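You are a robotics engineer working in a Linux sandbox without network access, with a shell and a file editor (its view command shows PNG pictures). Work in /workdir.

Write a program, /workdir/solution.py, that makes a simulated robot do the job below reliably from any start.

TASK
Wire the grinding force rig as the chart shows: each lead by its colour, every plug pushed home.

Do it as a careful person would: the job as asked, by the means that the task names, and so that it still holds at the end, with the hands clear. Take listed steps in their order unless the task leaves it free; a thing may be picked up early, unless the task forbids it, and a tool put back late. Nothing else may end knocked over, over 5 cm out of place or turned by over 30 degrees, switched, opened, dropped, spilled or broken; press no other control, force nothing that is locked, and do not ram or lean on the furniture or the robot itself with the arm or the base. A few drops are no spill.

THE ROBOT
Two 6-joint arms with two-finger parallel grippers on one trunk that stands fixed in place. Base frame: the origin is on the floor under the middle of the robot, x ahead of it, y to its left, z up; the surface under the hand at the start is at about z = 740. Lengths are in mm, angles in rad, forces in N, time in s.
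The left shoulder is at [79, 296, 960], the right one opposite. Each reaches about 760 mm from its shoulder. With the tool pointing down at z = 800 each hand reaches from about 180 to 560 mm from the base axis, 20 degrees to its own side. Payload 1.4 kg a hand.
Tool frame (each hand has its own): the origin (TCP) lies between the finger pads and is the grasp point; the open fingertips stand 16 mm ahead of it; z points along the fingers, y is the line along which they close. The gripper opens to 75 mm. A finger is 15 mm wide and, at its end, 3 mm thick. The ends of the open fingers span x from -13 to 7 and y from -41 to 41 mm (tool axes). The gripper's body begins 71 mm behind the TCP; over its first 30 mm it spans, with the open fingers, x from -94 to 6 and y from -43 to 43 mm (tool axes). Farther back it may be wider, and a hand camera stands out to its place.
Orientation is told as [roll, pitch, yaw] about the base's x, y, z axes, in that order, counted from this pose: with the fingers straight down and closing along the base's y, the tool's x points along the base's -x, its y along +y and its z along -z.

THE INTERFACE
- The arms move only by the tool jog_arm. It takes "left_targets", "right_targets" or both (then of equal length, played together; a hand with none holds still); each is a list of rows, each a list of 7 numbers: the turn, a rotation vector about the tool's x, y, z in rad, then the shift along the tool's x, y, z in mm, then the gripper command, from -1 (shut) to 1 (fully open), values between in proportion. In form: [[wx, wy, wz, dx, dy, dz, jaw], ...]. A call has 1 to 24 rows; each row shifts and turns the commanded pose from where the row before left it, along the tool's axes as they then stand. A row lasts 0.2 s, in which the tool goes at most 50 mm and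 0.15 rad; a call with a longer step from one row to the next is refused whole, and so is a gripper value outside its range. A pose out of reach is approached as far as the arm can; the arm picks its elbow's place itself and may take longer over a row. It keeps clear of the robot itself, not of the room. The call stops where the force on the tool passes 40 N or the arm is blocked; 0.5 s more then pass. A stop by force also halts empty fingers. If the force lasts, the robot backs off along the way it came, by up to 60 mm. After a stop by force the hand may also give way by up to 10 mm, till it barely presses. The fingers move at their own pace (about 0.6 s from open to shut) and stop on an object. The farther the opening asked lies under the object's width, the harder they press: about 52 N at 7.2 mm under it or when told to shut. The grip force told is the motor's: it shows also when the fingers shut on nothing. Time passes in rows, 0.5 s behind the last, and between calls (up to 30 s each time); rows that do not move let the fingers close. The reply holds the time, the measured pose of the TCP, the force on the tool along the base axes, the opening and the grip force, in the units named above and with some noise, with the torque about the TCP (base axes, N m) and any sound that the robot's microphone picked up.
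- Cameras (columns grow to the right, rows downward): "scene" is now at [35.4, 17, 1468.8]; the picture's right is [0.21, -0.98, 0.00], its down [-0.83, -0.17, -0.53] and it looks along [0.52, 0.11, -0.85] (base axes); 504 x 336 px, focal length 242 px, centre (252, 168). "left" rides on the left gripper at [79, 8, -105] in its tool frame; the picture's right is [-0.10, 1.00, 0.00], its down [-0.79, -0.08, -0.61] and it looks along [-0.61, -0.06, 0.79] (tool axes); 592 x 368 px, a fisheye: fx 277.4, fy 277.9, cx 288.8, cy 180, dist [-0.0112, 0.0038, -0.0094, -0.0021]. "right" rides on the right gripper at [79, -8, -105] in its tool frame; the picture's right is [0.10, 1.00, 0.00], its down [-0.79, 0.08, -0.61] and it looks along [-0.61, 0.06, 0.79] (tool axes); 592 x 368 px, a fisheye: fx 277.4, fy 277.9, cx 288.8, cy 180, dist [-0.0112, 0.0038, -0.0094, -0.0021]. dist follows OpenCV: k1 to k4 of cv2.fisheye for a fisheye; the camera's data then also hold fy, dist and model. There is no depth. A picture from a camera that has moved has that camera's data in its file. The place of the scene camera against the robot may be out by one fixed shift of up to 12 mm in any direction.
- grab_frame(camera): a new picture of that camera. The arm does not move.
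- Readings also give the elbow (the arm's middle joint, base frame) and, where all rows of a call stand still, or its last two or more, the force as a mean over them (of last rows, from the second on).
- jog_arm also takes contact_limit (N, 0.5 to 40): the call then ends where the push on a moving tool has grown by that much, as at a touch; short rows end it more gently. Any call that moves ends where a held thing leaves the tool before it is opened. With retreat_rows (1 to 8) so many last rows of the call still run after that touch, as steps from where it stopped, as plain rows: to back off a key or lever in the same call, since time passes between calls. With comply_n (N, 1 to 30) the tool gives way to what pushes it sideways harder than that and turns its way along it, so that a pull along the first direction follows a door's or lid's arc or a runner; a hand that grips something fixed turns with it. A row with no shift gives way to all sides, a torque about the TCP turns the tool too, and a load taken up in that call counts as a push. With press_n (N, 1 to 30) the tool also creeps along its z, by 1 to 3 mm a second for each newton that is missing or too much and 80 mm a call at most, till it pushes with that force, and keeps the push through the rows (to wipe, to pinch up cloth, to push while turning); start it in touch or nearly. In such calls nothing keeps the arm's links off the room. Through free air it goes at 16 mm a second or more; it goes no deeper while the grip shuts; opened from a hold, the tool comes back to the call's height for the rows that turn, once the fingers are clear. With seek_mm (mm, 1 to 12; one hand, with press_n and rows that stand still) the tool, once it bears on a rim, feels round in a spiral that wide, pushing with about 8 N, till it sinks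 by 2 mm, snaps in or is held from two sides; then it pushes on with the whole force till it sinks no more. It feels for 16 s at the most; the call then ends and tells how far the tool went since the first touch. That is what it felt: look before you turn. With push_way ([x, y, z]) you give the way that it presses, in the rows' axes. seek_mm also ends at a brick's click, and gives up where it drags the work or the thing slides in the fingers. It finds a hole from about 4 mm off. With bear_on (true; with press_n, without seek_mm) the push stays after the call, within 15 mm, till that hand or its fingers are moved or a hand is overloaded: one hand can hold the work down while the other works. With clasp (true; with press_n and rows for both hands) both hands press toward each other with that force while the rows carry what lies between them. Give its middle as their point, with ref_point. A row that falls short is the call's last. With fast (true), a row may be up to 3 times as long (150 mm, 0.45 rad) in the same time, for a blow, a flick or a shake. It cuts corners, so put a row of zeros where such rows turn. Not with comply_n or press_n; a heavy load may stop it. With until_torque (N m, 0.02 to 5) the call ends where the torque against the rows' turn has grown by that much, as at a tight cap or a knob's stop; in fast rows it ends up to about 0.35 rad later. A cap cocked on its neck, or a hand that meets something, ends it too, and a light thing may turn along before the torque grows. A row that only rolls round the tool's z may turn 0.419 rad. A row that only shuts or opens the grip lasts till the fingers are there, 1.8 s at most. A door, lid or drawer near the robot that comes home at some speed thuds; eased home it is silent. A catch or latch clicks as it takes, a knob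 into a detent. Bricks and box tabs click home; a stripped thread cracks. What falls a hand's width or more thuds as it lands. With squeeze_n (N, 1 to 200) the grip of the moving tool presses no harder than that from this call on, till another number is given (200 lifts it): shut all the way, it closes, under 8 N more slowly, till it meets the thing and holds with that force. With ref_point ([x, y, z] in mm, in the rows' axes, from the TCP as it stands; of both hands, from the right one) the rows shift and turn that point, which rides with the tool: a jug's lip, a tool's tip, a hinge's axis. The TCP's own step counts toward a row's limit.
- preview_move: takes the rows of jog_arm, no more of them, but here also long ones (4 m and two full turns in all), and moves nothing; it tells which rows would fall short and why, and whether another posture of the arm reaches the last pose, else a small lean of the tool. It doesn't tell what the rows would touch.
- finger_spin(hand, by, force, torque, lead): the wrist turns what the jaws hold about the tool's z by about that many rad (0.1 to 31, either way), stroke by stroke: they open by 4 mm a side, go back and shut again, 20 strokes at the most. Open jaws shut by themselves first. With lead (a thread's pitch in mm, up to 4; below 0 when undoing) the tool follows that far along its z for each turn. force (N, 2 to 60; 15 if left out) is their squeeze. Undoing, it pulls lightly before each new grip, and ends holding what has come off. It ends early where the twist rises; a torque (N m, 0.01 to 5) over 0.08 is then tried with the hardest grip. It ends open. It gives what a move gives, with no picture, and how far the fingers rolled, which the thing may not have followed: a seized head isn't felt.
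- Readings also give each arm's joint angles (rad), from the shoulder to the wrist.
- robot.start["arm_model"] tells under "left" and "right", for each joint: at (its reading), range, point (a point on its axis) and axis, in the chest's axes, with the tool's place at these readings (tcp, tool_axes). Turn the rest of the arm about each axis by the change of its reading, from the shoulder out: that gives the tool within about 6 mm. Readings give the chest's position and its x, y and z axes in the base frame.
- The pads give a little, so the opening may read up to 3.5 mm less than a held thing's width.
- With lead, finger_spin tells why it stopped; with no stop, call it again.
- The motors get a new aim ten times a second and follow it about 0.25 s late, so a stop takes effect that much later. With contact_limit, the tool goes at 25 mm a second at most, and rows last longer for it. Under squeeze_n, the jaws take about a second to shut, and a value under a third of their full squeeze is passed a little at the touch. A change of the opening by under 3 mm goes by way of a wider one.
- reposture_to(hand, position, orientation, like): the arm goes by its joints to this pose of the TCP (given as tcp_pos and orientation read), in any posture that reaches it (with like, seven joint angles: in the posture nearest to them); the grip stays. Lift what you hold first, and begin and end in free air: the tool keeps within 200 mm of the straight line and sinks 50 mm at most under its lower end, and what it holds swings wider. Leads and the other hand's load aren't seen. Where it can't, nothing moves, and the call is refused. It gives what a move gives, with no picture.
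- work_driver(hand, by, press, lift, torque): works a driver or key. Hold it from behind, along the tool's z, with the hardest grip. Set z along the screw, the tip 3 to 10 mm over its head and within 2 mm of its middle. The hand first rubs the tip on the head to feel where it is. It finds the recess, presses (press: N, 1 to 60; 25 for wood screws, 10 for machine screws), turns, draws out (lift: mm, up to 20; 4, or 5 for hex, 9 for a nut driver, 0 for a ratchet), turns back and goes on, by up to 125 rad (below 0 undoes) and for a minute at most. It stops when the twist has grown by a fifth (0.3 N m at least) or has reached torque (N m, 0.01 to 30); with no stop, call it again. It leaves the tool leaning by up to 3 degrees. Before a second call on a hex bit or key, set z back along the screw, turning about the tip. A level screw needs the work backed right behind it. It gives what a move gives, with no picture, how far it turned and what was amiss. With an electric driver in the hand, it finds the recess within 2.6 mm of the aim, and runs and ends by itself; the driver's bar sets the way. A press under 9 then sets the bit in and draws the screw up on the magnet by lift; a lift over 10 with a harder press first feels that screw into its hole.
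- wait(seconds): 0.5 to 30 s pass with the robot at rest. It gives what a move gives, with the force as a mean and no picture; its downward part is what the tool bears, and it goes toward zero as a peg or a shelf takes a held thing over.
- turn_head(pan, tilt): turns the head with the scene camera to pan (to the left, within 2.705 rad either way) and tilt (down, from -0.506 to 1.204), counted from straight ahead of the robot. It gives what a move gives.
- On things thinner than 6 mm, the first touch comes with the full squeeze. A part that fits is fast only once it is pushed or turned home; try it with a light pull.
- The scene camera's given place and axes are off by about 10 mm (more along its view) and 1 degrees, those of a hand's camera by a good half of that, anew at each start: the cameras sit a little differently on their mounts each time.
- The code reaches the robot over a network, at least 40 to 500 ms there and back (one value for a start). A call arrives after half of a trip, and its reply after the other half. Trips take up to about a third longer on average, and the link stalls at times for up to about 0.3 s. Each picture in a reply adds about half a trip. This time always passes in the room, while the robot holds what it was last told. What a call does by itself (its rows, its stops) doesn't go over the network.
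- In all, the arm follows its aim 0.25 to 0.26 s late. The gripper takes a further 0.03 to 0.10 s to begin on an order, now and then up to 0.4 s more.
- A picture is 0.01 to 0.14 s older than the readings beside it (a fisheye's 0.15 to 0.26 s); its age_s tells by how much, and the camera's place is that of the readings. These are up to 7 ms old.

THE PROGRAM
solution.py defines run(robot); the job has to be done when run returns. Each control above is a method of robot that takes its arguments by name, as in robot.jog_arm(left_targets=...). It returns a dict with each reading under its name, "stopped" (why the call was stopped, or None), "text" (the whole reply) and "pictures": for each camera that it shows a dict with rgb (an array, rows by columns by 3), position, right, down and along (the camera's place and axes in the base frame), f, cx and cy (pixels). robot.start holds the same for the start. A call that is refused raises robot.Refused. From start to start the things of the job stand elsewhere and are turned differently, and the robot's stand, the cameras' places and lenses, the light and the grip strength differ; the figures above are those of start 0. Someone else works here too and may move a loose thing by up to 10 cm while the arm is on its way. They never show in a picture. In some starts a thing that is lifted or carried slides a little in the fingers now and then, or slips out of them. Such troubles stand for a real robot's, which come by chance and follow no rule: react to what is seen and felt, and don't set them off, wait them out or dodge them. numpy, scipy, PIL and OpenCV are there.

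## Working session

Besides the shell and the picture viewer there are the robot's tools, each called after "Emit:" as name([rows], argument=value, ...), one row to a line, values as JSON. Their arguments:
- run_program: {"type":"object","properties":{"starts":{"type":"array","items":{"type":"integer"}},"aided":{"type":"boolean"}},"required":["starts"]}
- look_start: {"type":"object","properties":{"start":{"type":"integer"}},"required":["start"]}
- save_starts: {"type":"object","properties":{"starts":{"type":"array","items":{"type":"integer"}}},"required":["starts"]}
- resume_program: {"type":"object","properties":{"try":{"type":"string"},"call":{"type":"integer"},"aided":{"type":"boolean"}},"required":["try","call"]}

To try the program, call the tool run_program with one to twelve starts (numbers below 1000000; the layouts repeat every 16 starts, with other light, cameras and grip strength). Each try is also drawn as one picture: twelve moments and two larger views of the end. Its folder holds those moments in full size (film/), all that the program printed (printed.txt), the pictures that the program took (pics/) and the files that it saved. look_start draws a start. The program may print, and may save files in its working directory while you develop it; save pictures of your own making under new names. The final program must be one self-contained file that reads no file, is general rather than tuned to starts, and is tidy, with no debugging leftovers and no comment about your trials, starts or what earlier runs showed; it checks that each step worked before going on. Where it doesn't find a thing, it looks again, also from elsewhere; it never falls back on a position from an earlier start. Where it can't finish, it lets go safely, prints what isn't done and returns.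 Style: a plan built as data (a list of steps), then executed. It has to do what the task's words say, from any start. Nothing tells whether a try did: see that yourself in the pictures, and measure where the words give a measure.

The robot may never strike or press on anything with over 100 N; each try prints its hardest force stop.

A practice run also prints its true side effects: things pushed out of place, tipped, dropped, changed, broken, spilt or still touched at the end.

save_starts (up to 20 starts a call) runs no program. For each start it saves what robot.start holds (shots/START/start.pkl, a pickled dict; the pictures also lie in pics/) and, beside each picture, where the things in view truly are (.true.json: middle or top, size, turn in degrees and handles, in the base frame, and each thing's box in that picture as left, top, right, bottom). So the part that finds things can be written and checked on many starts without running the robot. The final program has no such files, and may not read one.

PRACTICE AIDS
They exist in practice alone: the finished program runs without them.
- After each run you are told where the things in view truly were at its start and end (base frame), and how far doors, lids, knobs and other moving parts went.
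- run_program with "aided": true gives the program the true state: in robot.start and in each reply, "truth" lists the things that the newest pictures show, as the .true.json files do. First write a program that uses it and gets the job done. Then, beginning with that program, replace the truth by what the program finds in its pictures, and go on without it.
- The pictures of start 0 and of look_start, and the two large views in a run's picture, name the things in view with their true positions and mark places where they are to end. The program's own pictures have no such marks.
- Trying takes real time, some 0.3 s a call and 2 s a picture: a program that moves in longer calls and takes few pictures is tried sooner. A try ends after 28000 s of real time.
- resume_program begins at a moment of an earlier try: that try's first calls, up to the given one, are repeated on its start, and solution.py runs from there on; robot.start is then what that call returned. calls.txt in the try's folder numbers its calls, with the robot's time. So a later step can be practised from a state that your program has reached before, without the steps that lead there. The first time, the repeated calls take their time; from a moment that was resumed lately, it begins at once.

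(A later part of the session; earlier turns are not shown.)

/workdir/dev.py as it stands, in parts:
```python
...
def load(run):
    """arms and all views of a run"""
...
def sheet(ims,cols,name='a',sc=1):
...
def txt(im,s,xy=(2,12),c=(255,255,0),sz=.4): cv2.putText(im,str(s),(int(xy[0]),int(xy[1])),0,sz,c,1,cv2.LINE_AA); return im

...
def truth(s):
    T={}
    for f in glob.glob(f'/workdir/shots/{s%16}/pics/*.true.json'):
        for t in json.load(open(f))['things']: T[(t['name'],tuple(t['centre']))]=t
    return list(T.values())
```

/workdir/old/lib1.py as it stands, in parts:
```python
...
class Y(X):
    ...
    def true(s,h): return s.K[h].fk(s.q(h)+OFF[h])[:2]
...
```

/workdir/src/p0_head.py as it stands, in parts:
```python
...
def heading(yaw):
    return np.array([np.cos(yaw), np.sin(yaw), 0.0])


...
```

View /workdir/v/a.png

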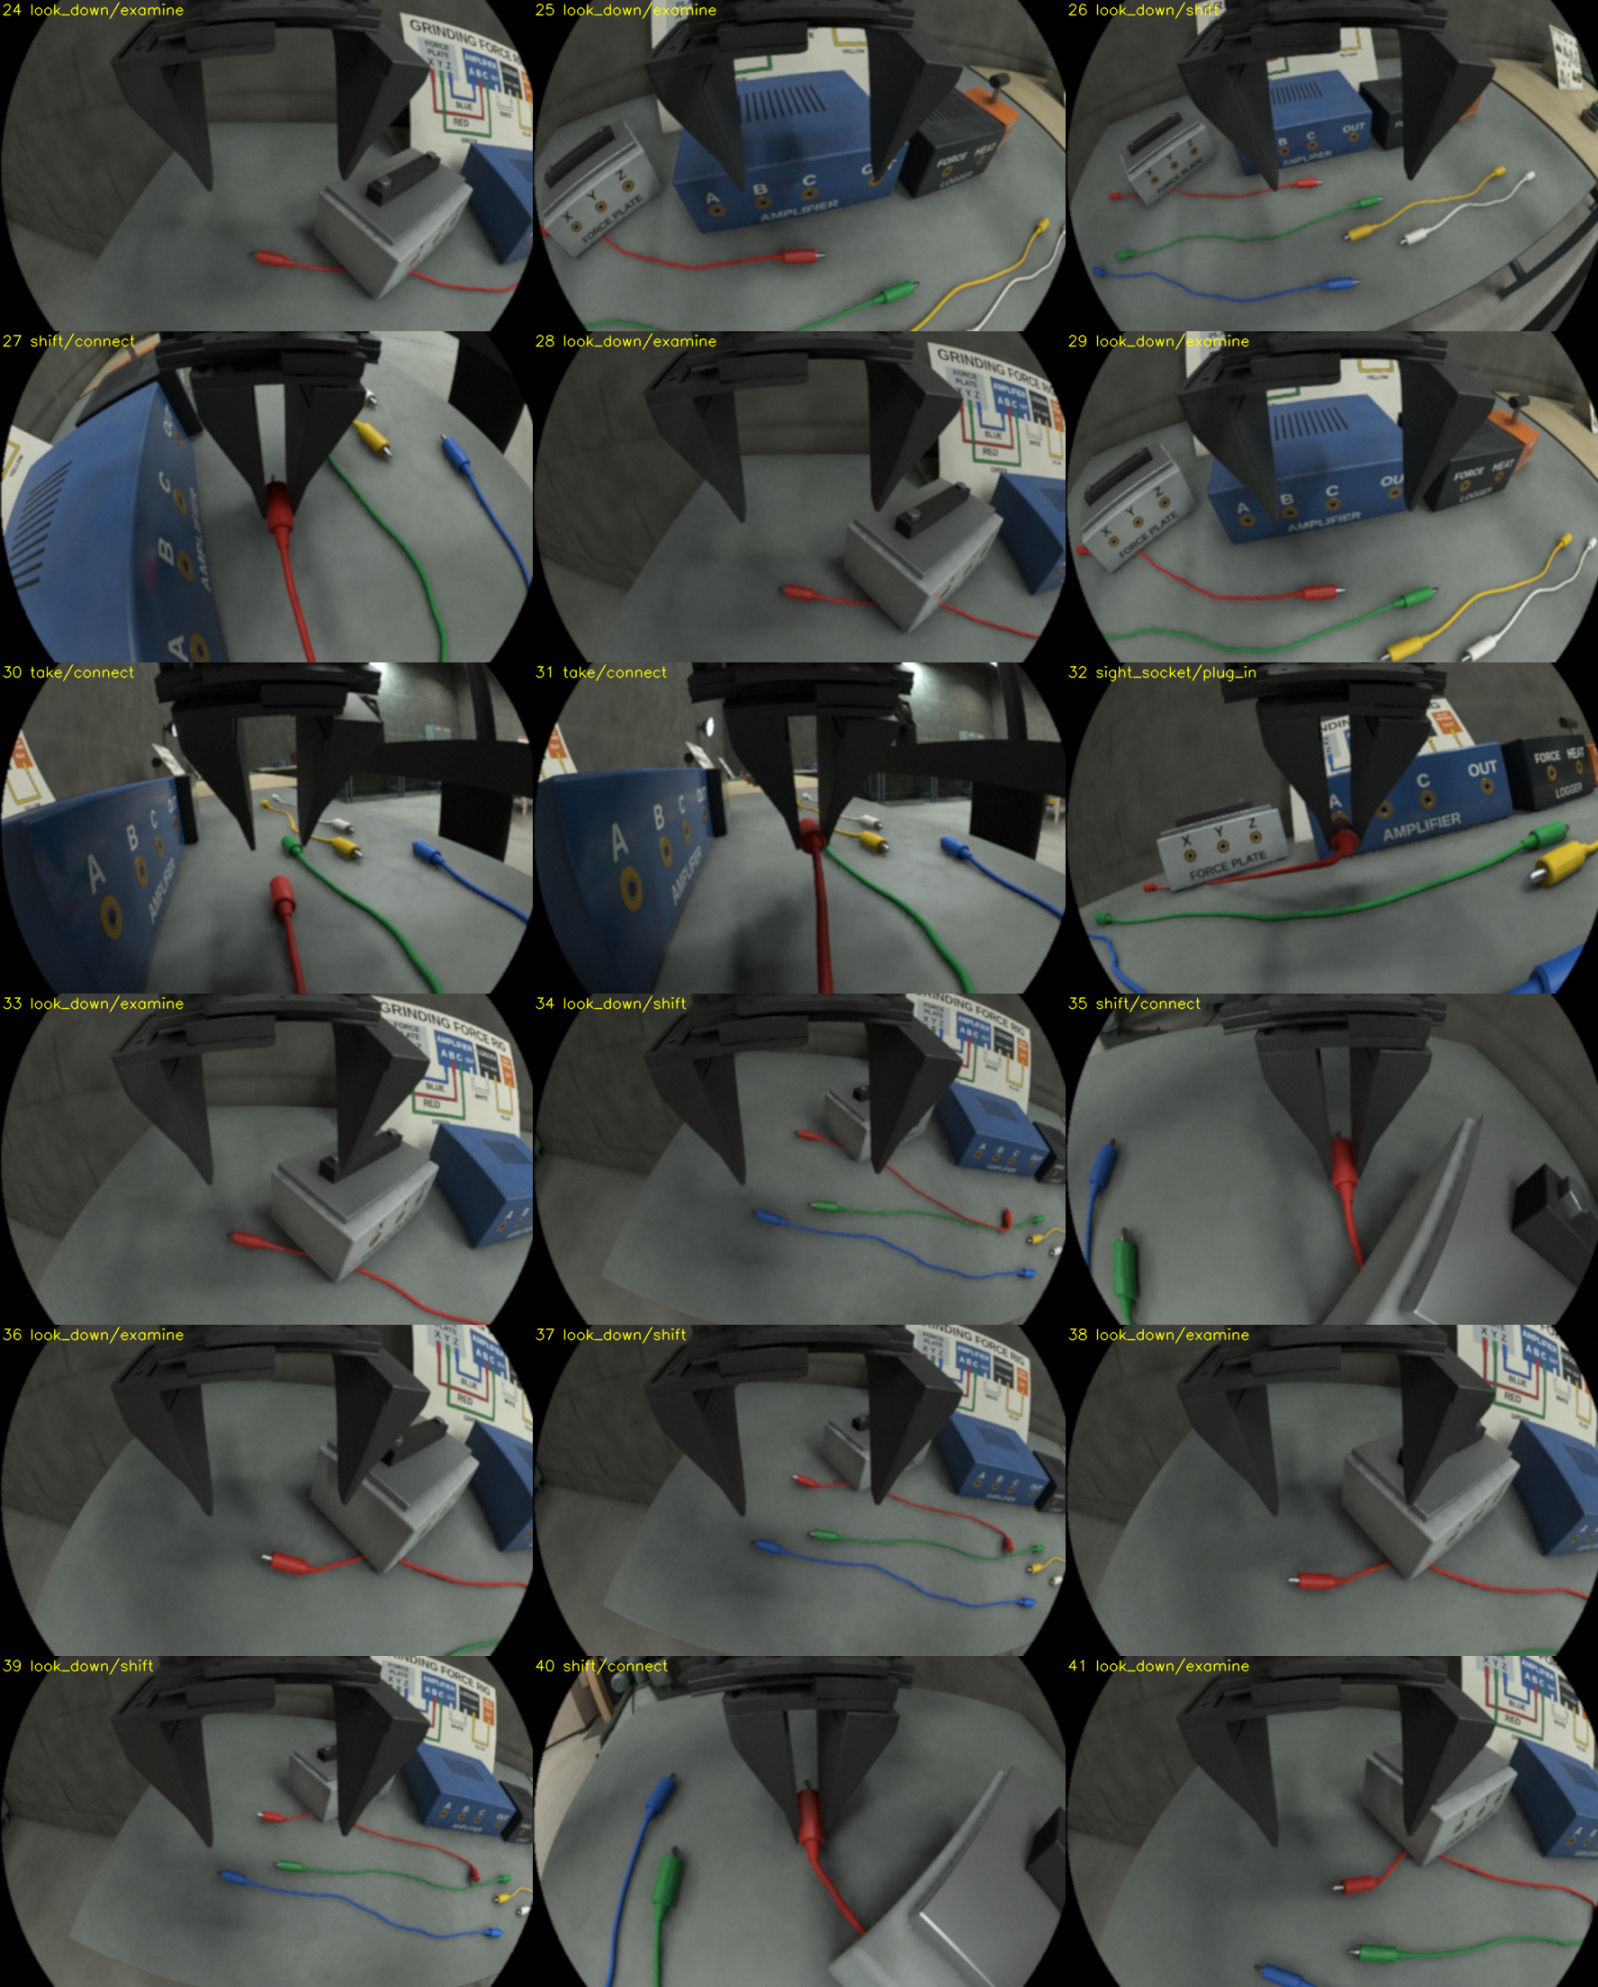

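```bash
cd /workdir && cat runs/027_start4/trace.txt | cut -c1-170 | grep -v "^   \(before\|in\|push\|rest\|seated\|down\|clutter\|ring \[\) " | sed -n 140,330p; cat runs/027_start4/printed.txt | tail -5
```

```text
   hold 0.5 -0.25 0.7
   ring score 0.41
   ring [-0.01  0.03 -0.42] [-0.66  1.12  0.  ]
      ! 695 heard: snap
blue ('amplifier', 'A') [314.1  123.96 746.  ] -84 0.72516555 call 702 pic 149
   near 7.0 1.0 -0.1 0.7573348
      ! 712 stopped in row 1 (left hand): the force on the tool passed its limit at 40 N (the readings are from after the stop); the commanded pose is now the measured on
   hold -0.75 -0.5 2.42
   hold 0.0 -0.25 1.6
   ring score 0.45
   ring [-0.   -0.01  0.14] [ 0.04 -0.46  0.  ]
   hold 0.0 -0.5 1.44
   ring score 0.47
      ! 732 heard: snap
blue ('force plate', 'Z') [375.3  513.49 746.  ] 72 0.77526796 call 738 pic 155
   near 3.7 0.2 0.5 0.7760267
   hold -1.0 -0.5 1.91
   hold 0.0 0.75 0.97
   ring score -0.01
   hold 0.0 -0.25 1.23
   ring score -0.12
   hold 0.0 0.0 1.23
   ring score -0.09
connect blue: socket Z of the force plate is not where it was
   relocate force plate
   moved [0. 0. 0.]
blue ('force plate', 'Z') [450.91 262.47 746.  ] 27 0.79363084 call 781 pic 168
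   near 2.4 0.9 -0.4 0.79374015
   hold 1.25 0.0 1.53
   hold -2.25 -0.75 0.96
   ring score -0.01
   hold -0.25 1.0 1.13
   ring score -0.06
   hold 0.0 0.0 1.35
   ring score -0.13
connect blue: socket Z of the force plate is not where it was
   relocate force plate
   moved [0. 0. 0.]
blue ('force plate', 'Z') [435.67 224.19 746.  ] 26 0.77835745 call 824 pic 181
   SHIFT blue [435.67 224.19 746.  ] 0.0 Grasp(yaw=np.float64(0.4606579501436152), pitch=0.0, roll=-0.2, opening=26) -> [420.67 269.19 746.  ] 23 call 826
   width 12.2
blue ('force plate', 'Z') [425.26 273.01 746.  ] 46 0.7919802 call 843 pic 184
   near 4.0 -1.8 0.8 0.80008227
   hold 0.0 0.5 1.88
   hold 0.0 -0.75 0.99
   ring score -0.08
   hold -0.25 -0.5 0.96
   ring score -0.09
   hold 0.25 0.25 1.05
   ring score -0.04
connect blue: socket Z of the force plate is not where it was
   relocate force plate
   moved [-1.91  1.26  0.  ]
blue ('force plate', 'Z') [434.91 224.3  746.  ] 33 0.78077716 call 882 pic 195
   near 14.2 -1.1 1.9 0.7012686
connect blue: the blue plug is no longer where it was
white ('logger', 'FORCE') [ 355.16 -266.92  746.  ] -87 0.81961596 call 887 pic 197
   near 9.1 4.4 1.2 0.66919535
   hold -0.25 -1.0 1.11
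   hold -0.25 -0.5 0.65
   ring score 0.53
   ring [-0.    0.05 -0.6 ] [-0.51  0.82  0.  ]
   hold 0.5 1.0 0.87
   ring score 0.59
   ring [-0.    0.05 -0.26] [-0.17 -0.55  0.  ]
      ! 917 heard: snap
white ('amplifier', 'OUT') [311.02 123.16 746.  ] 108 0.83210576 call 925 pic 204
   near 9.2 -4.4 0.5 0.75667703
   hold -2.5 -1.5 0.44
connect white: the plug does not sit in the fingers
white ('amplifier', 'OUT') [309.69 123.45 746.  ] 109 0.871338 call 942 pic 207
   near 8.6 -1.3 1.5 0.7761915
   hold -1.0 -0.5 0.36
connect white: the plug does not sit in the fingers
white ('amplifier', 'OUT') [311.41 126.12 746.  ] 109 0.87273324 call 959 pic 210
   SHIFT white [311.41 126.12 746.  ] 0.0 Grasp(yaw=np.float64(1.9059153319791848), pitch=0.0, roll=0, opening=26) -> [281.41  66.12 746.  ] 0 call 961
   width 11.9
white ('amplifier', 'OUT') [274.84  75.8  746.  ] 115 0.8519863 call 978 pic 213
   near 10.5 -5.1 1.7 0.638627
   hold -0.5 0.75 0.43
connect white: the plug does not sit in the fingers
white ('amplifier', 'OUT') [270.51  76.96 746.  ] 117 0.8532297 call 995 pic 216
   near 7.4 -3.3 2.1 0.6123316
   hold 1.0 1.25 0.38
connect white: the plug does not sit in the fingers
red ('amplifier', 'B') [478.76 132.02 746.  ] 179 0.54006934 call 1023 pic 223
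red ('force plate', 'X') [434.02 441.2  746.  ] 63 0.776473 call 1025 pic 224
   near 2.8 -0.1 0.9 0.7576724
   hold 0.25 0.25 1.78
   hold 0.0 0.25 1.78
   ring score -0.02
   hold 0.0 0.25 1.95
   ring score -0.01
   hold -0.25 -0.25 1.81
   ring score -0.01
connect red: socket X of the force plate is not where it was
   relocate force plate
   moved [0. 0. 0.]
   relocate force plate
   moved [0. 0. 0.]
   relocate force plate
   moved [0. 0. 0.]
   relocate force plate
   moved [0. 0. 0.]
red ('amplifier', 'B') [478.96 131.03 746.  ] 180 0.48773003 call 1112 pic 259
red ('force plate', 'X') [438.04 291.84 746.  ] 86 0.67056894 call 1114 pic 260
   SHIFT red [508.49 149.18 746.  ] 159.10663800460875 Grasp(yaw=np.float64(1.3089969389957474), pitch=0.35, roll=-0.4, opening=18) -> [393.04 351.84 746.  ] 0 call 1116
   width 0.0
connect red: the fingers missed the red lead
   relocate force plate
   moved [0. 0. 0.]
red ('amplifier', 'B') [480.86 130.7  746.  ] 178 0.44661677 call 1145 pic 270
red ('force plate', 'X') [437.7  291.27 746.  ] 85 0.67767596 call 1147 pic 271
connect red: there is no free place to pinch the red lead
   relocate force plate
   moved [0. 0. 0.]
red ('amplifier', 'B') [481.13 130.76 746.  ] -179 0.48417604 call 1165 pic 280
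red ('force plate', 'X') [437.39 291.44 746.  ] 87 0.68202496 call 1167 pic 281
connect red: there is no free place to pinch the red lead
   relocate force plate
   moved [0. 0. 0.]
red ('amplifier', 'B') [481.52 129.66 746.  ] -180 0.41330722 call 1185 pic 290
red ('force plate', 'X') [438.2  291.31 746.  ] 86 0.67178655 call 1187 pic 291
connect red: there is no free place to pinch the red lead
red ('amplifier', 'B') [482.12 131.94 746.  ] 180 0.5472057 call 1189 pic 292
red ('force plate', 'X') [438.37 291.16 746.  ] 86 0.67253387 call 1191 pic 293
connect red: there is no free place to pinch the red lead
red ('amplifier', 'B') [482.15 131.35 746.  ] 179 0.5182023 call 1193 pic 294
red ('force plate', 'X') [437.68 291.08 746.  ] 87 0.6701744 call 1195 pic 295
   SHIFT red [514.37 164.36 746.  ] 148.12161341608564 Grasp(yaw=np.float64(1.3089969389957474), pitch=0.65, roll=-0.4, opening=18) -> [377.68 351.08 746.  ] 0 call 1197
   width 1.4
connect red: the fingers missed the red lead
   relocate force plate
   moved [0. 0. 0.]
red ('amplifier', 'B') [483.07 130.83 746.  ] -180 0.47547925 call 1226 pic 305
red ('force plate', 'X') [438.08 291.19 746.  ] 86 0.6764847 call 1228 pic 306
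connect red: there is no free place to pinch the red lead
blue ('force plate', 'Z') [440.56 221.04 746.  ] 23 0.7715959 call 1230 pic 307
   near 14.3 -0.5 -2.0 0.68822277
connect blue: the blue plug is no longer where it was
blue ('force plate', 'Z') [440.86 222.26 746.  ] 22 0.7760242 call 1234 pic 309
   SHIFT blue [440.86 222.26 746.  ] 0.0 Grasp(yaw=np.float64(0.3880242532458711), pitch=0.0, roll=-0.4, opening=26) -> [380.86 252.26 746.  ] 23 call 1236
   width 12.2
blue ('force plate', 'Z') [383.77 250.92 746.  ] 46 0.79896694 call 1253 pic 312
   near 7.0 -0.5 1.2 0.7842617
   hold 0.0 0.25 2.24
      ! 1267 heard: pop
   hold 0.25 -0.5 0.85
   ring score -0.34
   hold 0.25 0.25 0.88
   ring score -0.37
   hold -0.25 -0.25 0.9
   ring score -0.34
connect blue: socket Z of the force plate is not where it was
   relocate force plate
   moved [0. 0. 0.]
blue ('force plate', 'Z') [444.01 212.01 746.  ] 42 0.7827623 call 1296 pic 325
   SHIFT blue [460.27 158.73 746.  ] 55.70576797272805 Grasp(yaw=np.float64(1.178097245096172), pitch=0.0, roll=-0.2, opening=18) -> [384.01 242.01 746.  ] 23 call 1298
   width 2.2
blue ('force plate', 'Z') [436.   246.99 746.  ] 71 0.68224216 call 1315 pic 328
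   SHIFT blue [431.21 176.41 746.  ] 70.73683377001737 Grasp(yaw=np.float64(1.7016960206944711), pitch=0.0, roll=0, opening=18) -> [391.   306.99 746.  ] 0 call 1317
   width 0.0
connect blue: the fingers missed the blue lead
blue ('force plate', 'Z') [436.25 244.57 746.  ] 62 0.7166231 call 1330 pic 330
   SHIFT blue [421.68 169.08 746.  ] 76.88042552849916 Grasp(yaw=np.float64(1.5707963267948966), pitch=0.0, roll=0, opening=18) -> [391.25 304.57 746.  ] 0 call 1332
   width 2.2
blue ('force plate', 'Z') [405.07 279.7  746.  ] 52 0.7829678 call 1349 pic 333
   near 5.1 -0.0 -0.9 0.7773218
   hold 0.25 0.75 1.47
   hold 0.75 0.25 0.59
   ring score -0.3
   hold -0.25 0.0 0.61
   ring score -0.34
   hold 0.0 0.25 0.66
   ring score -0.33
connect blue: socket Z of the force plate is not where it was
white ('amplifier', 'OUT') [268.95  80.17 746.  ] 120 0.8341453 call 1379 pic 339
   near 2.8 -3.0 2.6 0.5355063
   hold 0.75 -1.25 0.99
   hold -0.75 -0.75 0.69
   ring score 0.44
   hold 0.25 0.0 0.78
   ring score 0.51
      ! 1409 heard: snap
   UNSEATED ('force plate', 'Y')
   UNSEATED ('amplifier', 'A')
   relocate amplifier
   moved [-1.47 -0.27 -0.  ]
   relocate force plate
   moved [0. 0. 0.]
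red ('amplifier', 'B') [483.37 129.8  746.  ] 180 0.6128853 call 1454 pic 363
NOT DONE red amplifier B
NOT DONE green force plate Y
NOT DONE blue force plate Z
NOT DONE blue amplifier A
real 3185 cpu 147 pics 443
```

View /workdir/runs/027_start4/film.png

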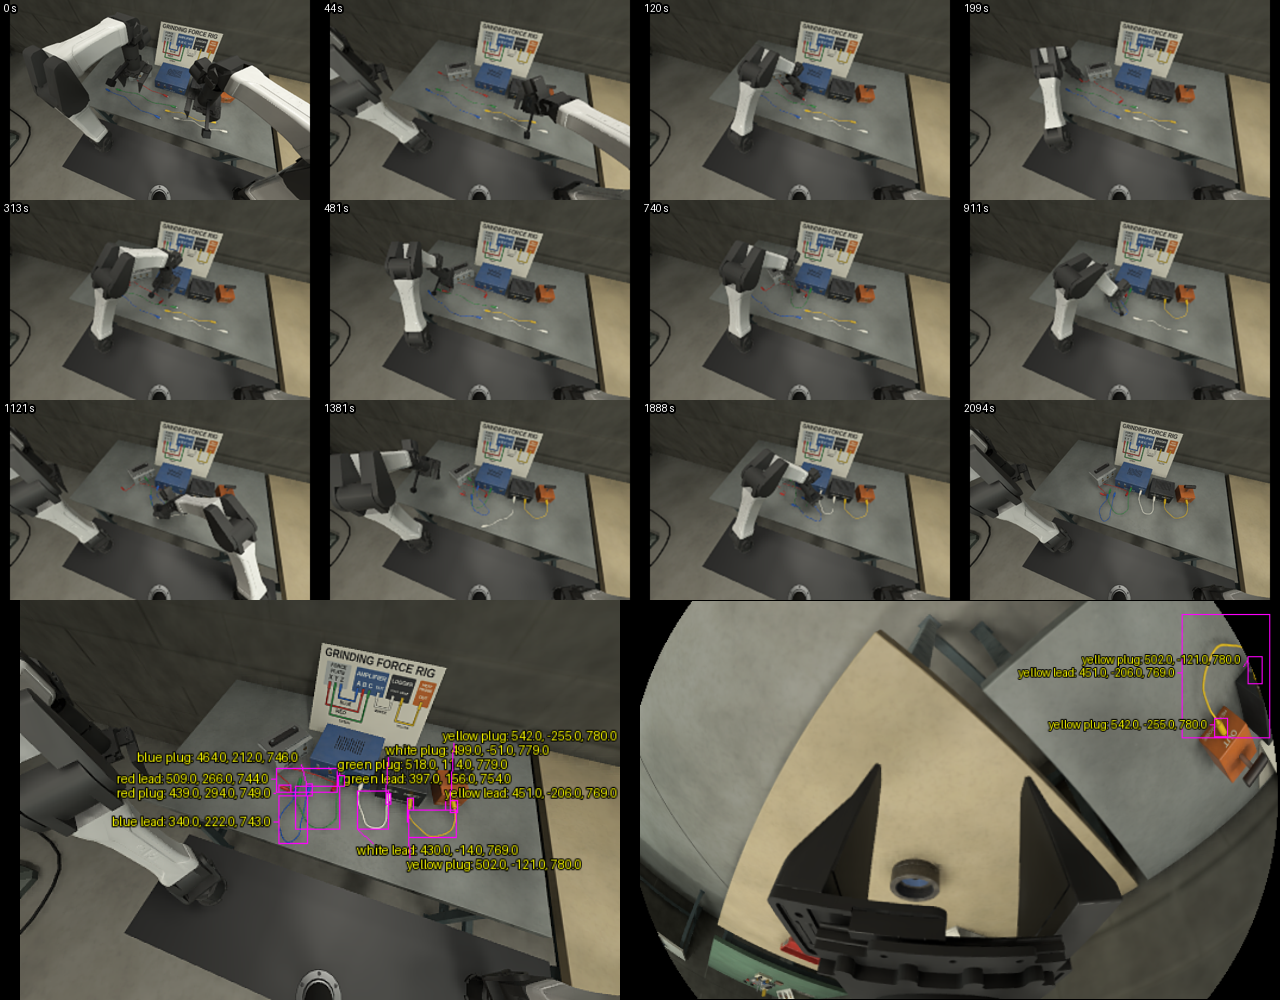

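```bash
cd /workdir && cat t_l.py; ls shots; ls shots/4 shots/4/pics; cat shots/4/pics/000_scene.true.json | head -c 3000
```

```text
from dev import *
ims=[]
for s in range(int(sys.argv[1]),int(sys.argv[2])):
    st=pickle.load(open(f'shots/{s}/start.pkl','rb'))
    v=View(st['pictures']['scene'])
    g=plane_grid(np.array([720,640,743.]),-heading(np.pi/2),-heading(0),np.arange(0,1200,1.6),np.arange(0,540,1.6))
    im=v.sample(g).clip(0,255).astype(np.uint8).copy()
    for t in truth(s):
        if 'plug' in t['name']:
            c=t['centre']; cv2.circle(im,(int((640-c[1])/1.6),int((720-c[0])/1.6)),12,{'red':(255,0,0),'green':(0,255,0),'blue':(0,90,255),'white':(255,255,255),'yellow':(255,255,0)}[t['name'].split()[0]],1)
    ims.append(txt(im,s,sz=.8,xy=(4,24)))
sheet(ims,2)
0
1
10
1000
11
12
13
14
15
2
20001
3
333334
4
5
54321
6
7
777779
8
9
912345
shots/4:
pics
start.pkl

shots/4/pics:
000_left.json
000_left.png
000_left.true.json
000_right.json
000_right.png
000_right.true.json
000_scene.json
000_scene.png
000_scene.true.json
{"time_s": 0.0, "things": [{"name": "red lead", "centre": [523.0, 335.0, 742.0], "corners": [[560.0, 514.0, 746.0], [486.0, 157.0, 746.0], [486.0, 157.0, 746.0], [560.0, 514.0, 746.0]], "top_z": 746.0, "box": [213, 134, 256, 159]}, {"name": "red plug", "centre": [565.0, 536.0, 746.0], "size": [14.0, 14.0, 50.0], "yaw": -11.0, "tilt": 90, "foot_top_z": [737.0, 756.0]}, {"name": "red plug", "centre": [481.0, 135.0, 746.0], "size": [14.0, 14.0, 50.0], "yaw": -12.0, "tilt": 90, "foot_top_z": [737.0, 756.0], "box": [256, 158, 267, 164]}, {"name": "green lead", "centre": [419.0, 265.0, 742.0], "corners": [[420.0, 447.0, 746.0], [418.0, 83.0, 746.0], [418.0, 83.0, 746.0], [420.0, 447.0, 746.0]], "top_z": 746.0, "box": [187, 152, 269, 178]}, {"name":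 "green plug", "centre": [420.0, 469.0, 746.0], "size": [14.0, 14.0, 50.0], "yaw": 0.0, "tilt": 90, "foot_top_z": [737.0, 756.0]}, {"name": "green plug", "centre": [418.0, 60.0, 746.0], "size": [14.0, 14.0, 50.0], "yaw": 0.0, "tilt": 90, "foot_top_z": [737.0, 756.0], "box": [269, 176, 281, 182]}, {"name": "blue lead", "centre": [354.0, 337.0, 742.0], "corners": [[388.0, 516.0, 746.0], [319.0, 158.0, 746.0], [319.0, 158.0, 746.0], [388.0, 516.0, 746.0]], "top_z": 746.0, "box": [169, 154, 242, 194]}, {"name": "blue plug", "centre": [392.0, 538.0, 746.0], "size": [14.0, 14.0, 50.0], "yaw": -11.0, "tilt": 90, "foot_top_z": [737.0, 756.0]}, {"name": "blue plug", "centre": [315.0, 136.0, 746.0], "size": [14.0, 14.0, 50.0], "yaw": -11.0, "tilt": 90, "foot_top_z": [737.0, 756.0], "box": [242, 193, 254, 200]}, {"name": "white lead", "centre": [350.0, -122.0, 742.0], "corners": [[344.0, -1.0, 746.0], [344.0, -1.0, 746.0], [357.0, -244.0, 746.0], [357.0, -244.0, 746.0]], "top_z": 746.0, "box": [286, 201, 353, 219]}, {"name": "white plug", "centre": [343.0, 22.0, 746.0], "size": [14.0, 14.0, 50.0], "yaw": 3.0, "tilt": 90, "foot_top_z": [737.0, 756.0], "box": [273, 196, 286, 202]}, {"name": "white plug", "centre": [358.0, -267.0, 746.0], "size": [14.0, 14.0, 50.0], "yaw": 3.0, "tilt": 90, "foot_top_z": [737.0, 756.0], "box": [353, 218, 367, 224]}, {"name": "yellow lead", "centre": [385.0, -54.0, 742.0], "corners": [[376.0, 67.0, 746.0], [376.0, 67.0, 746.0], [393.0, -176.0, 746.0], [393.0, -176.0, 746.0]], "top_z": 746.0, "box": [271, 188, 328, 204]}, {"name": "yellow plug", "centre": [375.0, 90.0, 746.0], "size": [14.0, 14.0, 50.0], "yaw": 4.0, "tilt": 90, "foot_top_z": [737.0, 756.0], "box": [258, 184, 271, 189]}, {"name": "yellow plug", "centre": [394.0, -199.0, 746.0], "size": [14.0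, 14.0, 50.0], "yaw": 4.0, "tilt": 90, "foot_top_z": [737.0, 756.0]}, {"name": "logger", "centre": [576.0, -83.0, 782.0], "size": [150.0, 120.0, 85.0], "yaw": -87.0, "tilt": 0, "foot_top_z": [740.0, 825.0], "box": [301, 131, 328, 149]}]}
```

```bash
cd /workdir && cat > t_s.py <<'E'
from dev import *
import collections
COL={'red':(255,0,0),'green':(0,200,0),'blue':(0,90,255),'white':(255,255,255),'yellow':(255,255,0)}
ims=[]
for s in range(16):
    im=np.full((330,680,3),70,np.uint8)
    px=lambda c:(int((660-c[1])/1.8),int((770-c[0])/1.8))
    T=truth(s)
    for t in T:
        n=t['name']
        if 'plug' in n:
            c=np.array(t['centre']); d=heading(np.radians(t['yaw']+90))*25
            cv2.line(im,px(c-d),px(c+d),COL[n.split()[0]],6)
        elif 'lead' in n:
            k=np.array(t['corners']); cv2.polylines(im,[np.array([px(c) for c in k])],True,COL[n.split()[0]],1)
        elif 'size' in t and 'yaw' in t:
            c=np.array(t['centre']); a=np.radians(t['yaw']); u=heading(a)*t['size'][0]/2; v=heading(a+np.pi/2)*t['size'][1]/2
            cv2.polylines(im,[np.array([px(c+i*u+j*v) for i,j in((1,1),(1,-1),(-1,-1),(-1,1))])],True,(200,200,200),1); txt(im,n[:9],px(c))
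    ims.append(txt(im,s,sz=.8,xy=(4,24)))
sheet(ims,3,sc=0.95)
E
python t_s.py; ls runs/020* runs/021* -d; python - <<'E'
import json,glob
for s in [4,1000,20001,333334,54321,777779,912345]:
    T={}
    for f in glob.glob(f'/workdir/shots/{s}/pics/*.true.json'):
        for t in json.load(open(f))['things']: T[t['name'],tuple(t['centre'])]=t
    print(s,s%16,[(k[0],k[1][:2]) for k in T if 'lead' in k[0]])
E
```

```text
runs/020_start8
runs/021_start0
runs/021_start10
runs/021_start12
runs/021_start14
runs/021_start15
runs/021_start4
runs/021_start6
4 4 [('red lead', (523.0, 335.0)), ('green lead', (419.0, 265.0)), ('blue lead', (354.0, 337.0)), ('white lead', (350.0, -122.0)), ('yellow lead', (385.0, -54.0))]
1000 8 [('red lead', (425.0, 214.0)), ('green lead', (389.0, 137.0)), ('blue lead', (310.0, 71.0)), ('white lead', (431.0, -297.0)), ('yellow lead', (339.0, -280.0))]
20001 1 [('red lead', (427.0, 315.0)), ('green lead', (379.0, 282.0)), ('blue lead', (292.0, 309.0)), ('white lead', (438.0, -154.0)), ('yellow lead', (345.0, -163.0))]
333334 6 [('red lead', (431.0, 126.0)), ('green lead', (302.0, 29.0)), ('blue lead', (340.0, 201.0)), ('white lead', (416.0, -351.0)), ('yellow lead', (419.0, -356.0))]
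54321 1 [('red lead', (427.0, 315.0)), ('green lead', (379.0, 282.0)), ('blue lead', (292.0, 309.0)), ('white lead', (438.0, -154.0)), ('yellow lead', (345.0, -163.0))]
777779 3 [('red lead', (442.0, 271.0)), ('green lead', (390.0, 301.0)), ('blue lead', (274.0, 222.0)), ('white lead', (339.0, -137.0)), ('yellow lead', (358.0, -255.0))]
912345 9 [('red lead', (440.0, 238.0)), ('green lead', (289.0, 149.0)), ('blue lead', (348.0, 265.0)), ('white lead', (422.0, -195.0)), ('yellow lead', (403.0, -282.0))]
```

View /workdir/v/a.png

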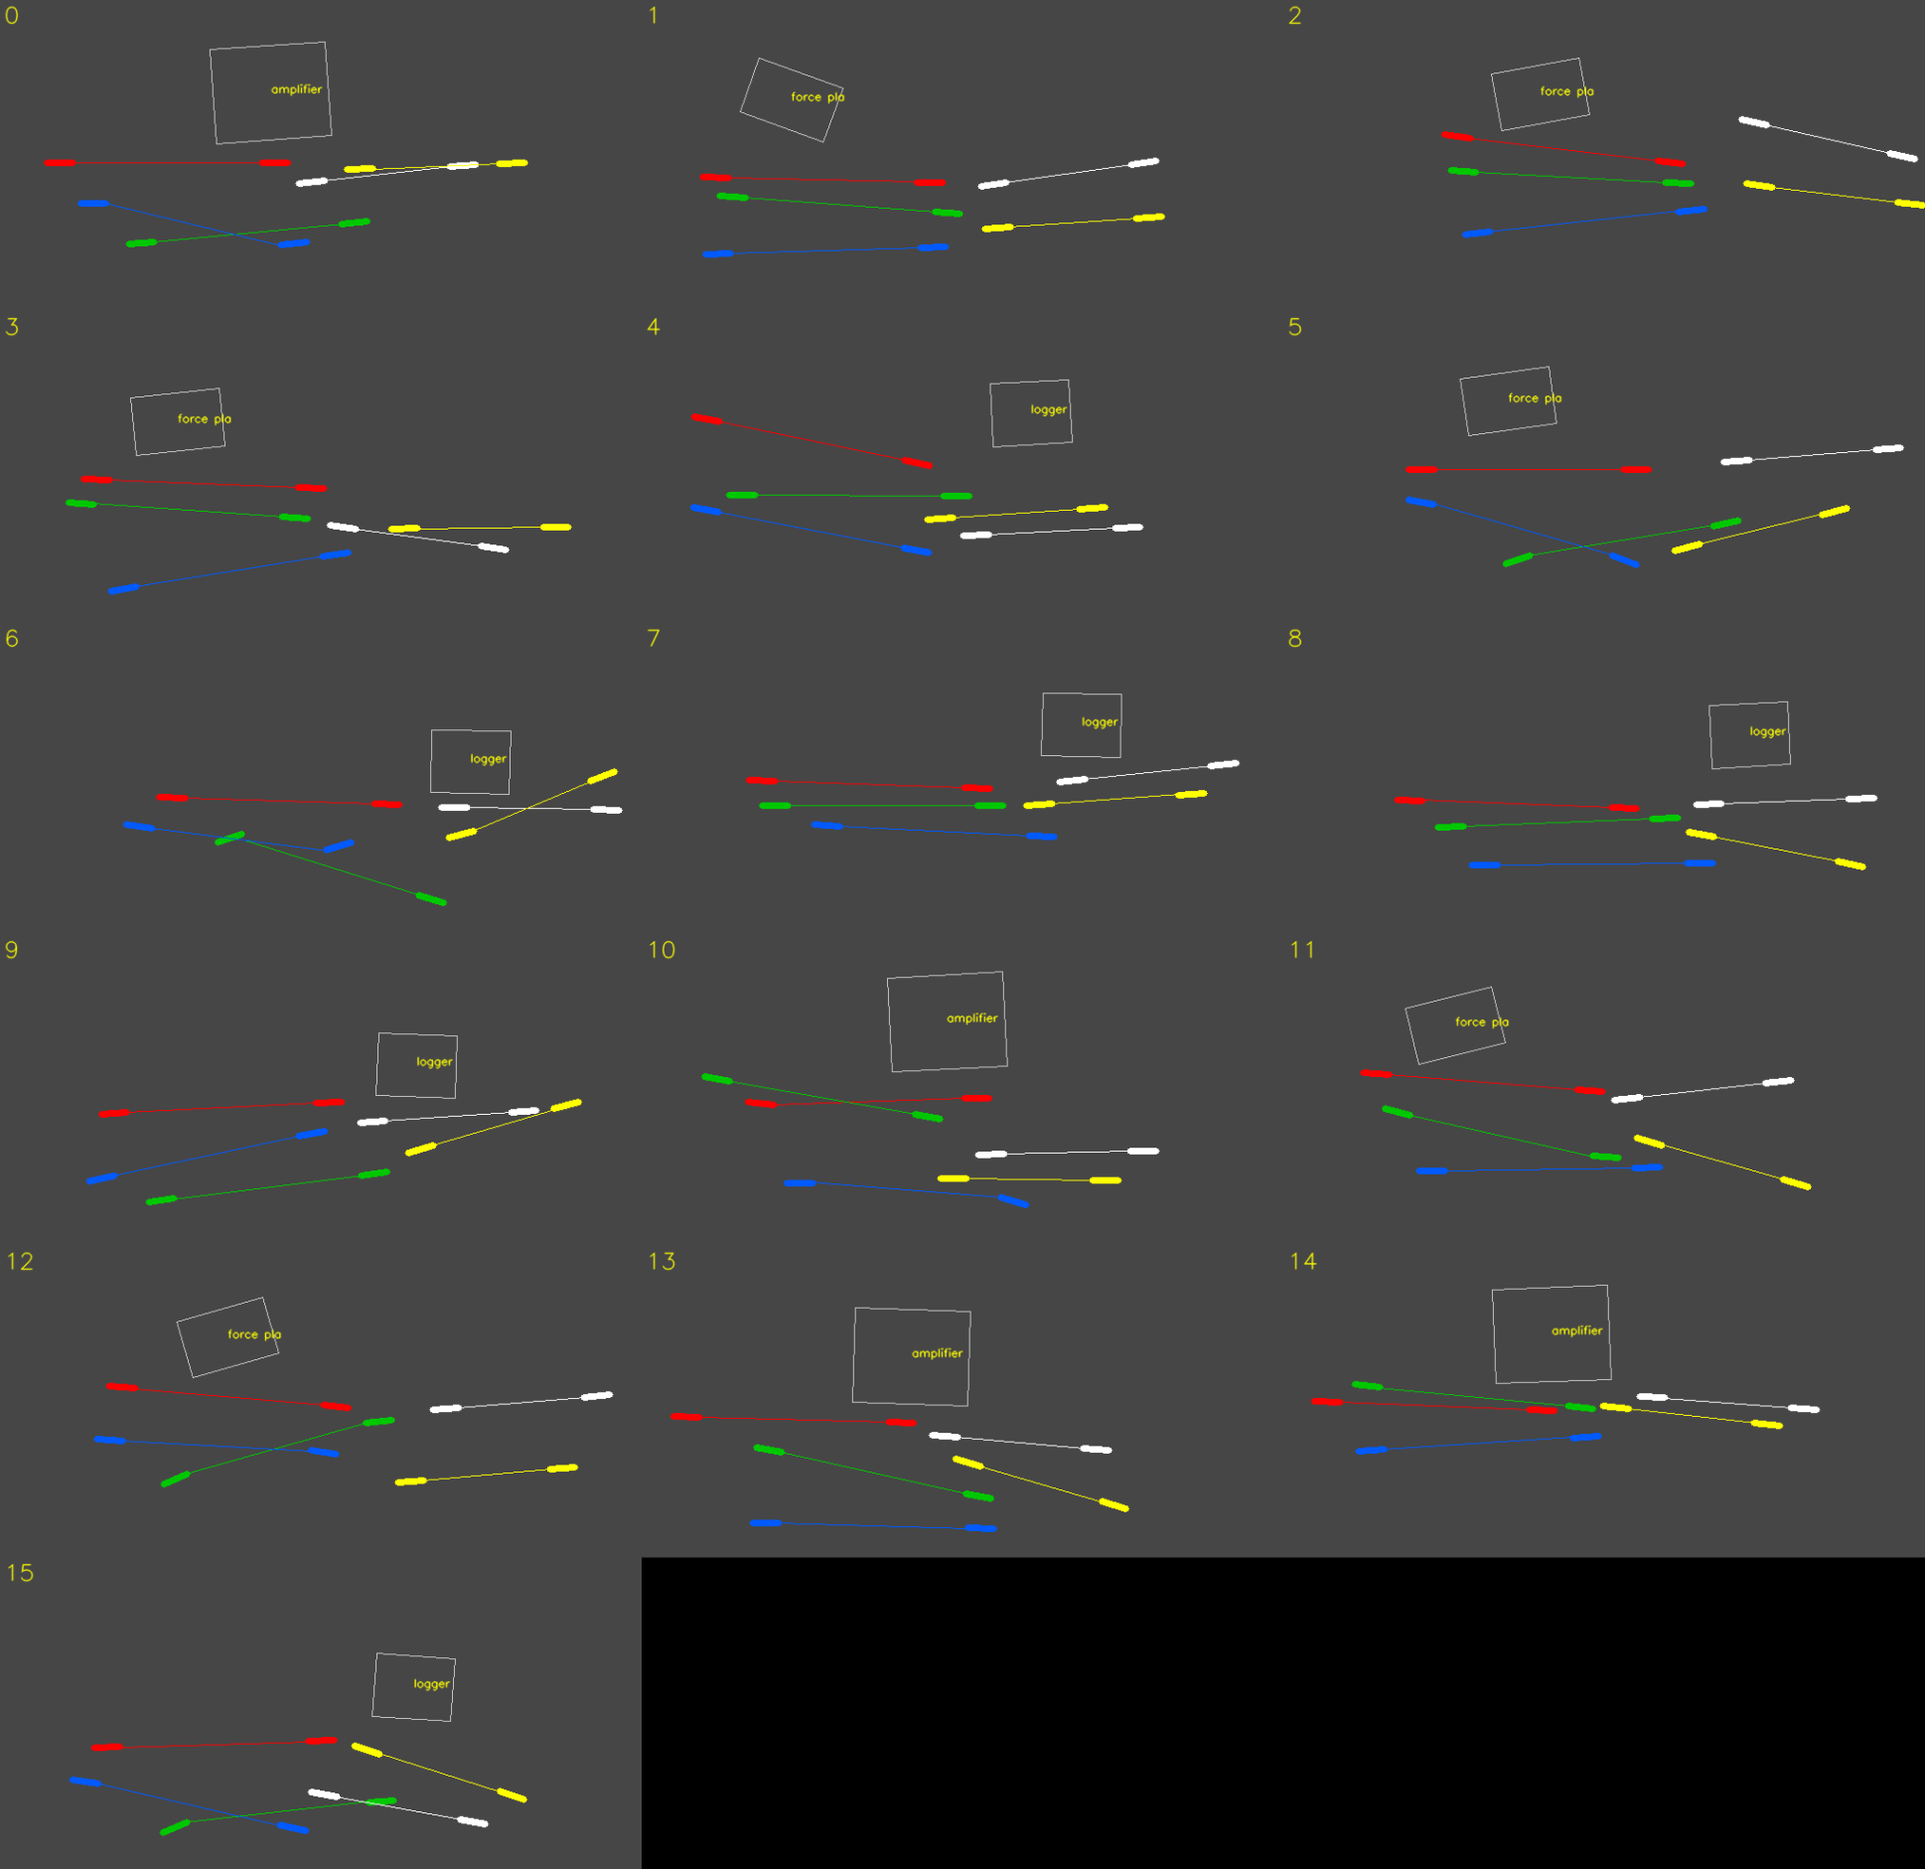

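```bash
cd /workdir && cat > show2.py <<'E'
from dev import *
run=sys.argv[1]; ks=[int(x) for x in sys.argv[2].split(',')]; cols=int(sys.argv[3]) if len(sys.argv)>3 else 3
d=f'runs/{run}'; log,st=pickle.load(open(d+'/log.pkl','rb'))
fs=[f for f in sorted(glob.glob(d+'/pics/*.png'),key=lambda f:int(os.path.basename(f).split('_')[0])) if not os.path.basename(f).startswith('000_')]
ims=[]
for k in ks:
    im=cv2.imread(fs[k])[:,:,::-1]
    if 'scene' not in fs[k]: im=im[::-1,::-1]
    ims.append(txt(np.ascontiguousarray(im),f'{k} {log[k][2]}',sz=.55,xy=(2,16)))
sheet(ims,cols,sc=float(sys.argv[4]) if len(sys.argv)>4 else min(1,2.7/cols))
E
python show2.py 027_start4 2,3,4,44,47,49,56,64,66,67,91,93,119,124,158 3
```

```text
(no output)
```

View /workdir/v/a.png

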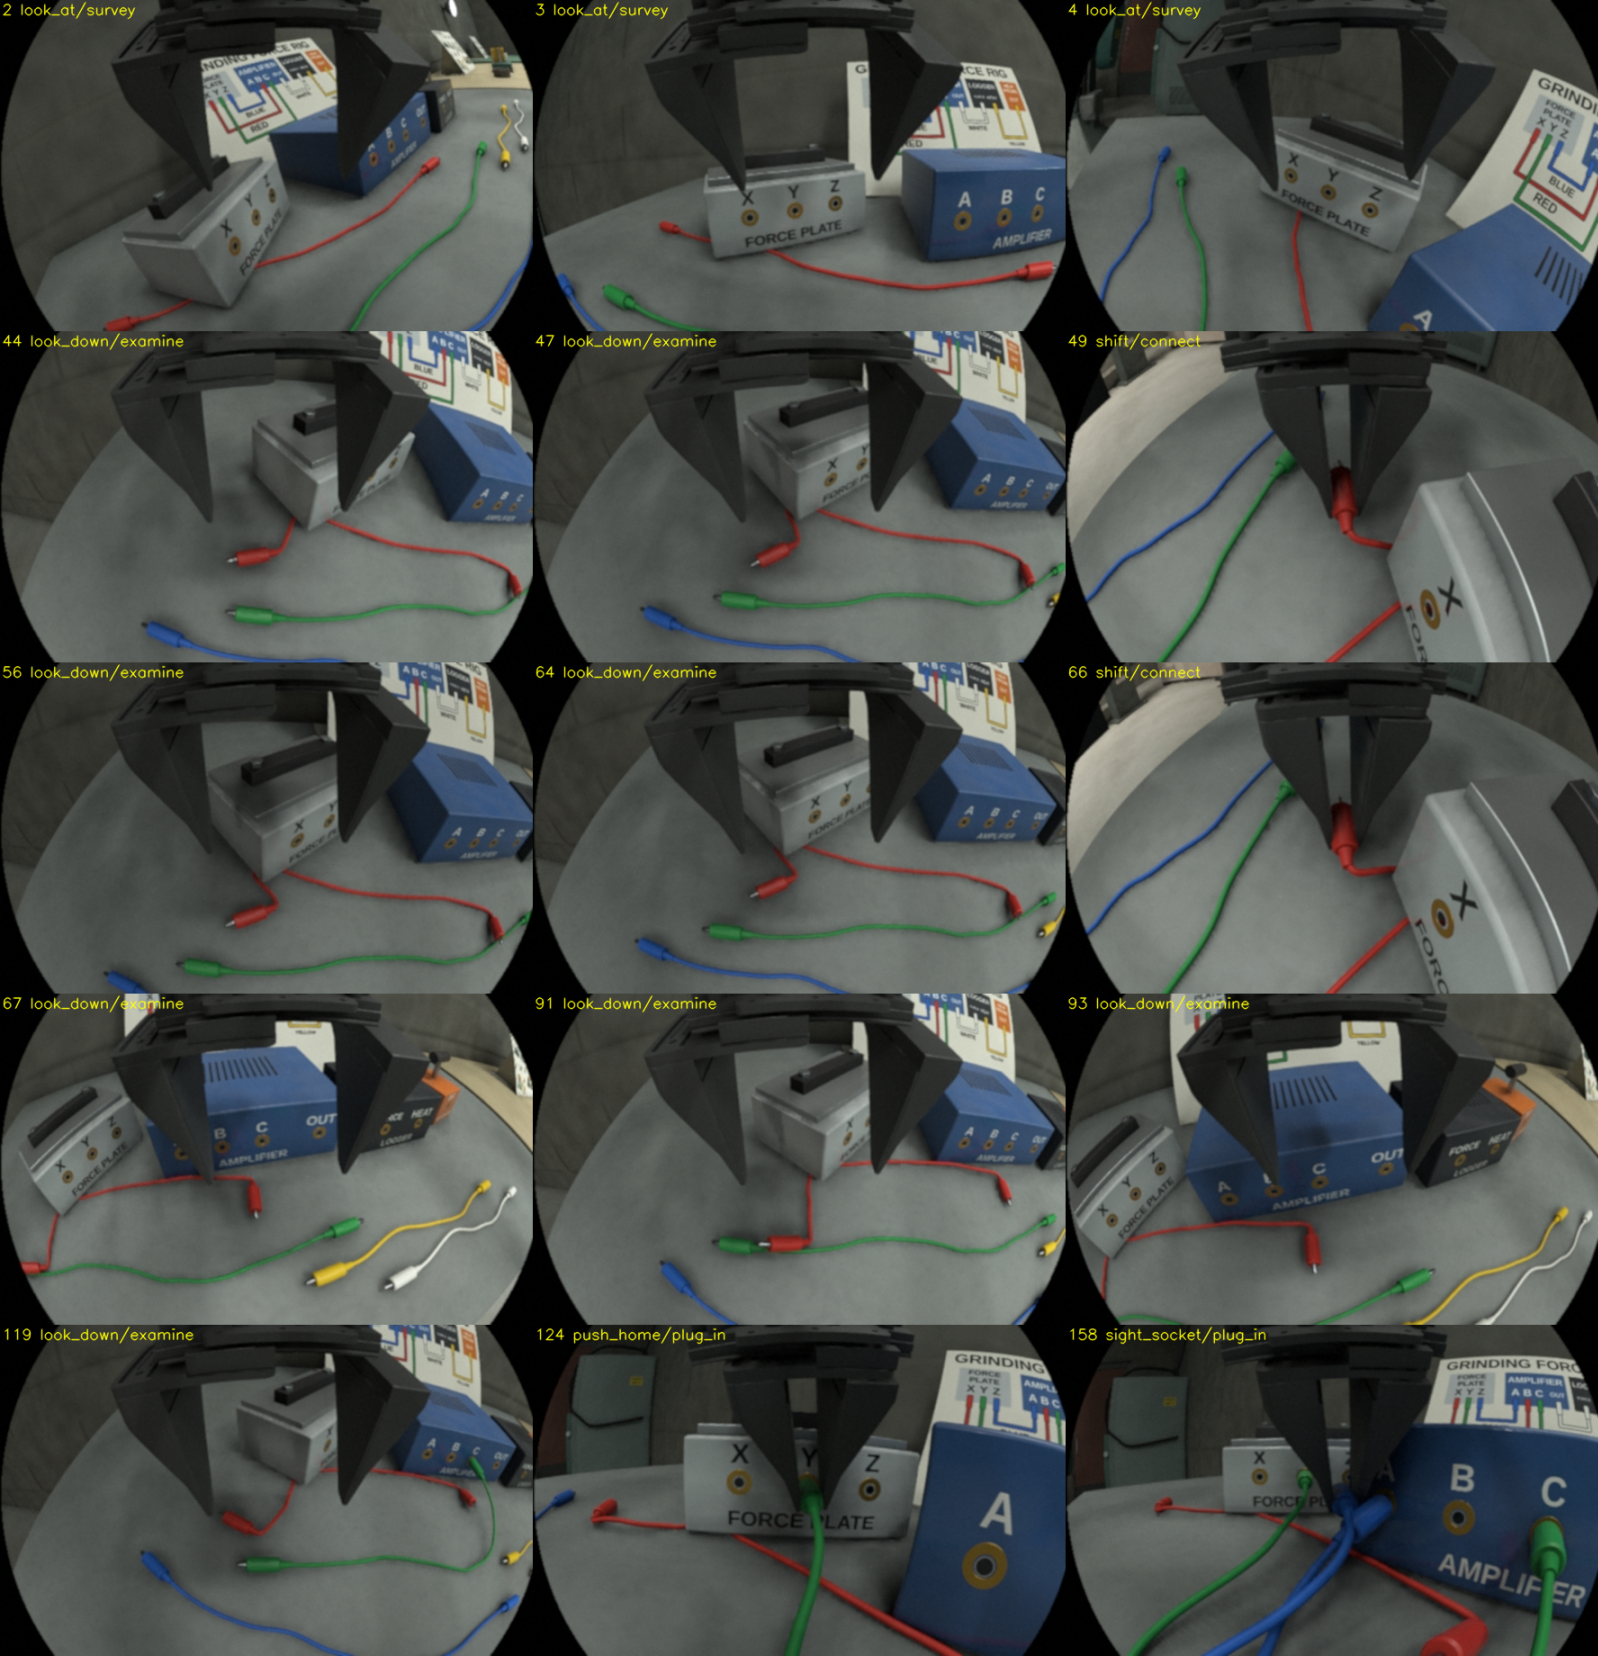

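```bash
cd /workdir && python - <<'E'
from dev import *
def pics(run):
    d=f'runs/{run}'
    return [f for f in sorted(glob.glob(d+'/pics/*.png'),key=lambda f:int(os.path.basename(f).split('_')[0])) if not os.path.basename(f).startswith('000_')]
a=pics('027_start4'); b=pics('027_start1')
g=lambda f,x,y,w,h,s: cv2.resize(np.clip(cv2.imread(f)[::-1,::-1,::-1][y:y+h,x:x+w]*1.5,0,255).astype(np.uint8),None,fx=s,fy=s,interpolation=cv2.INTER_CUBIC)
sheet([g(a[124],140,160,300,110,3),g(b[52],140,160,300,110,3),g(a[32],60,160,200,110,4),g(a[3],160,200,200,110,4),g(a[49],300,200,150,130,4),g(a[66],300,200,150,130,4)],2)
E
```

```text
(no output)
```

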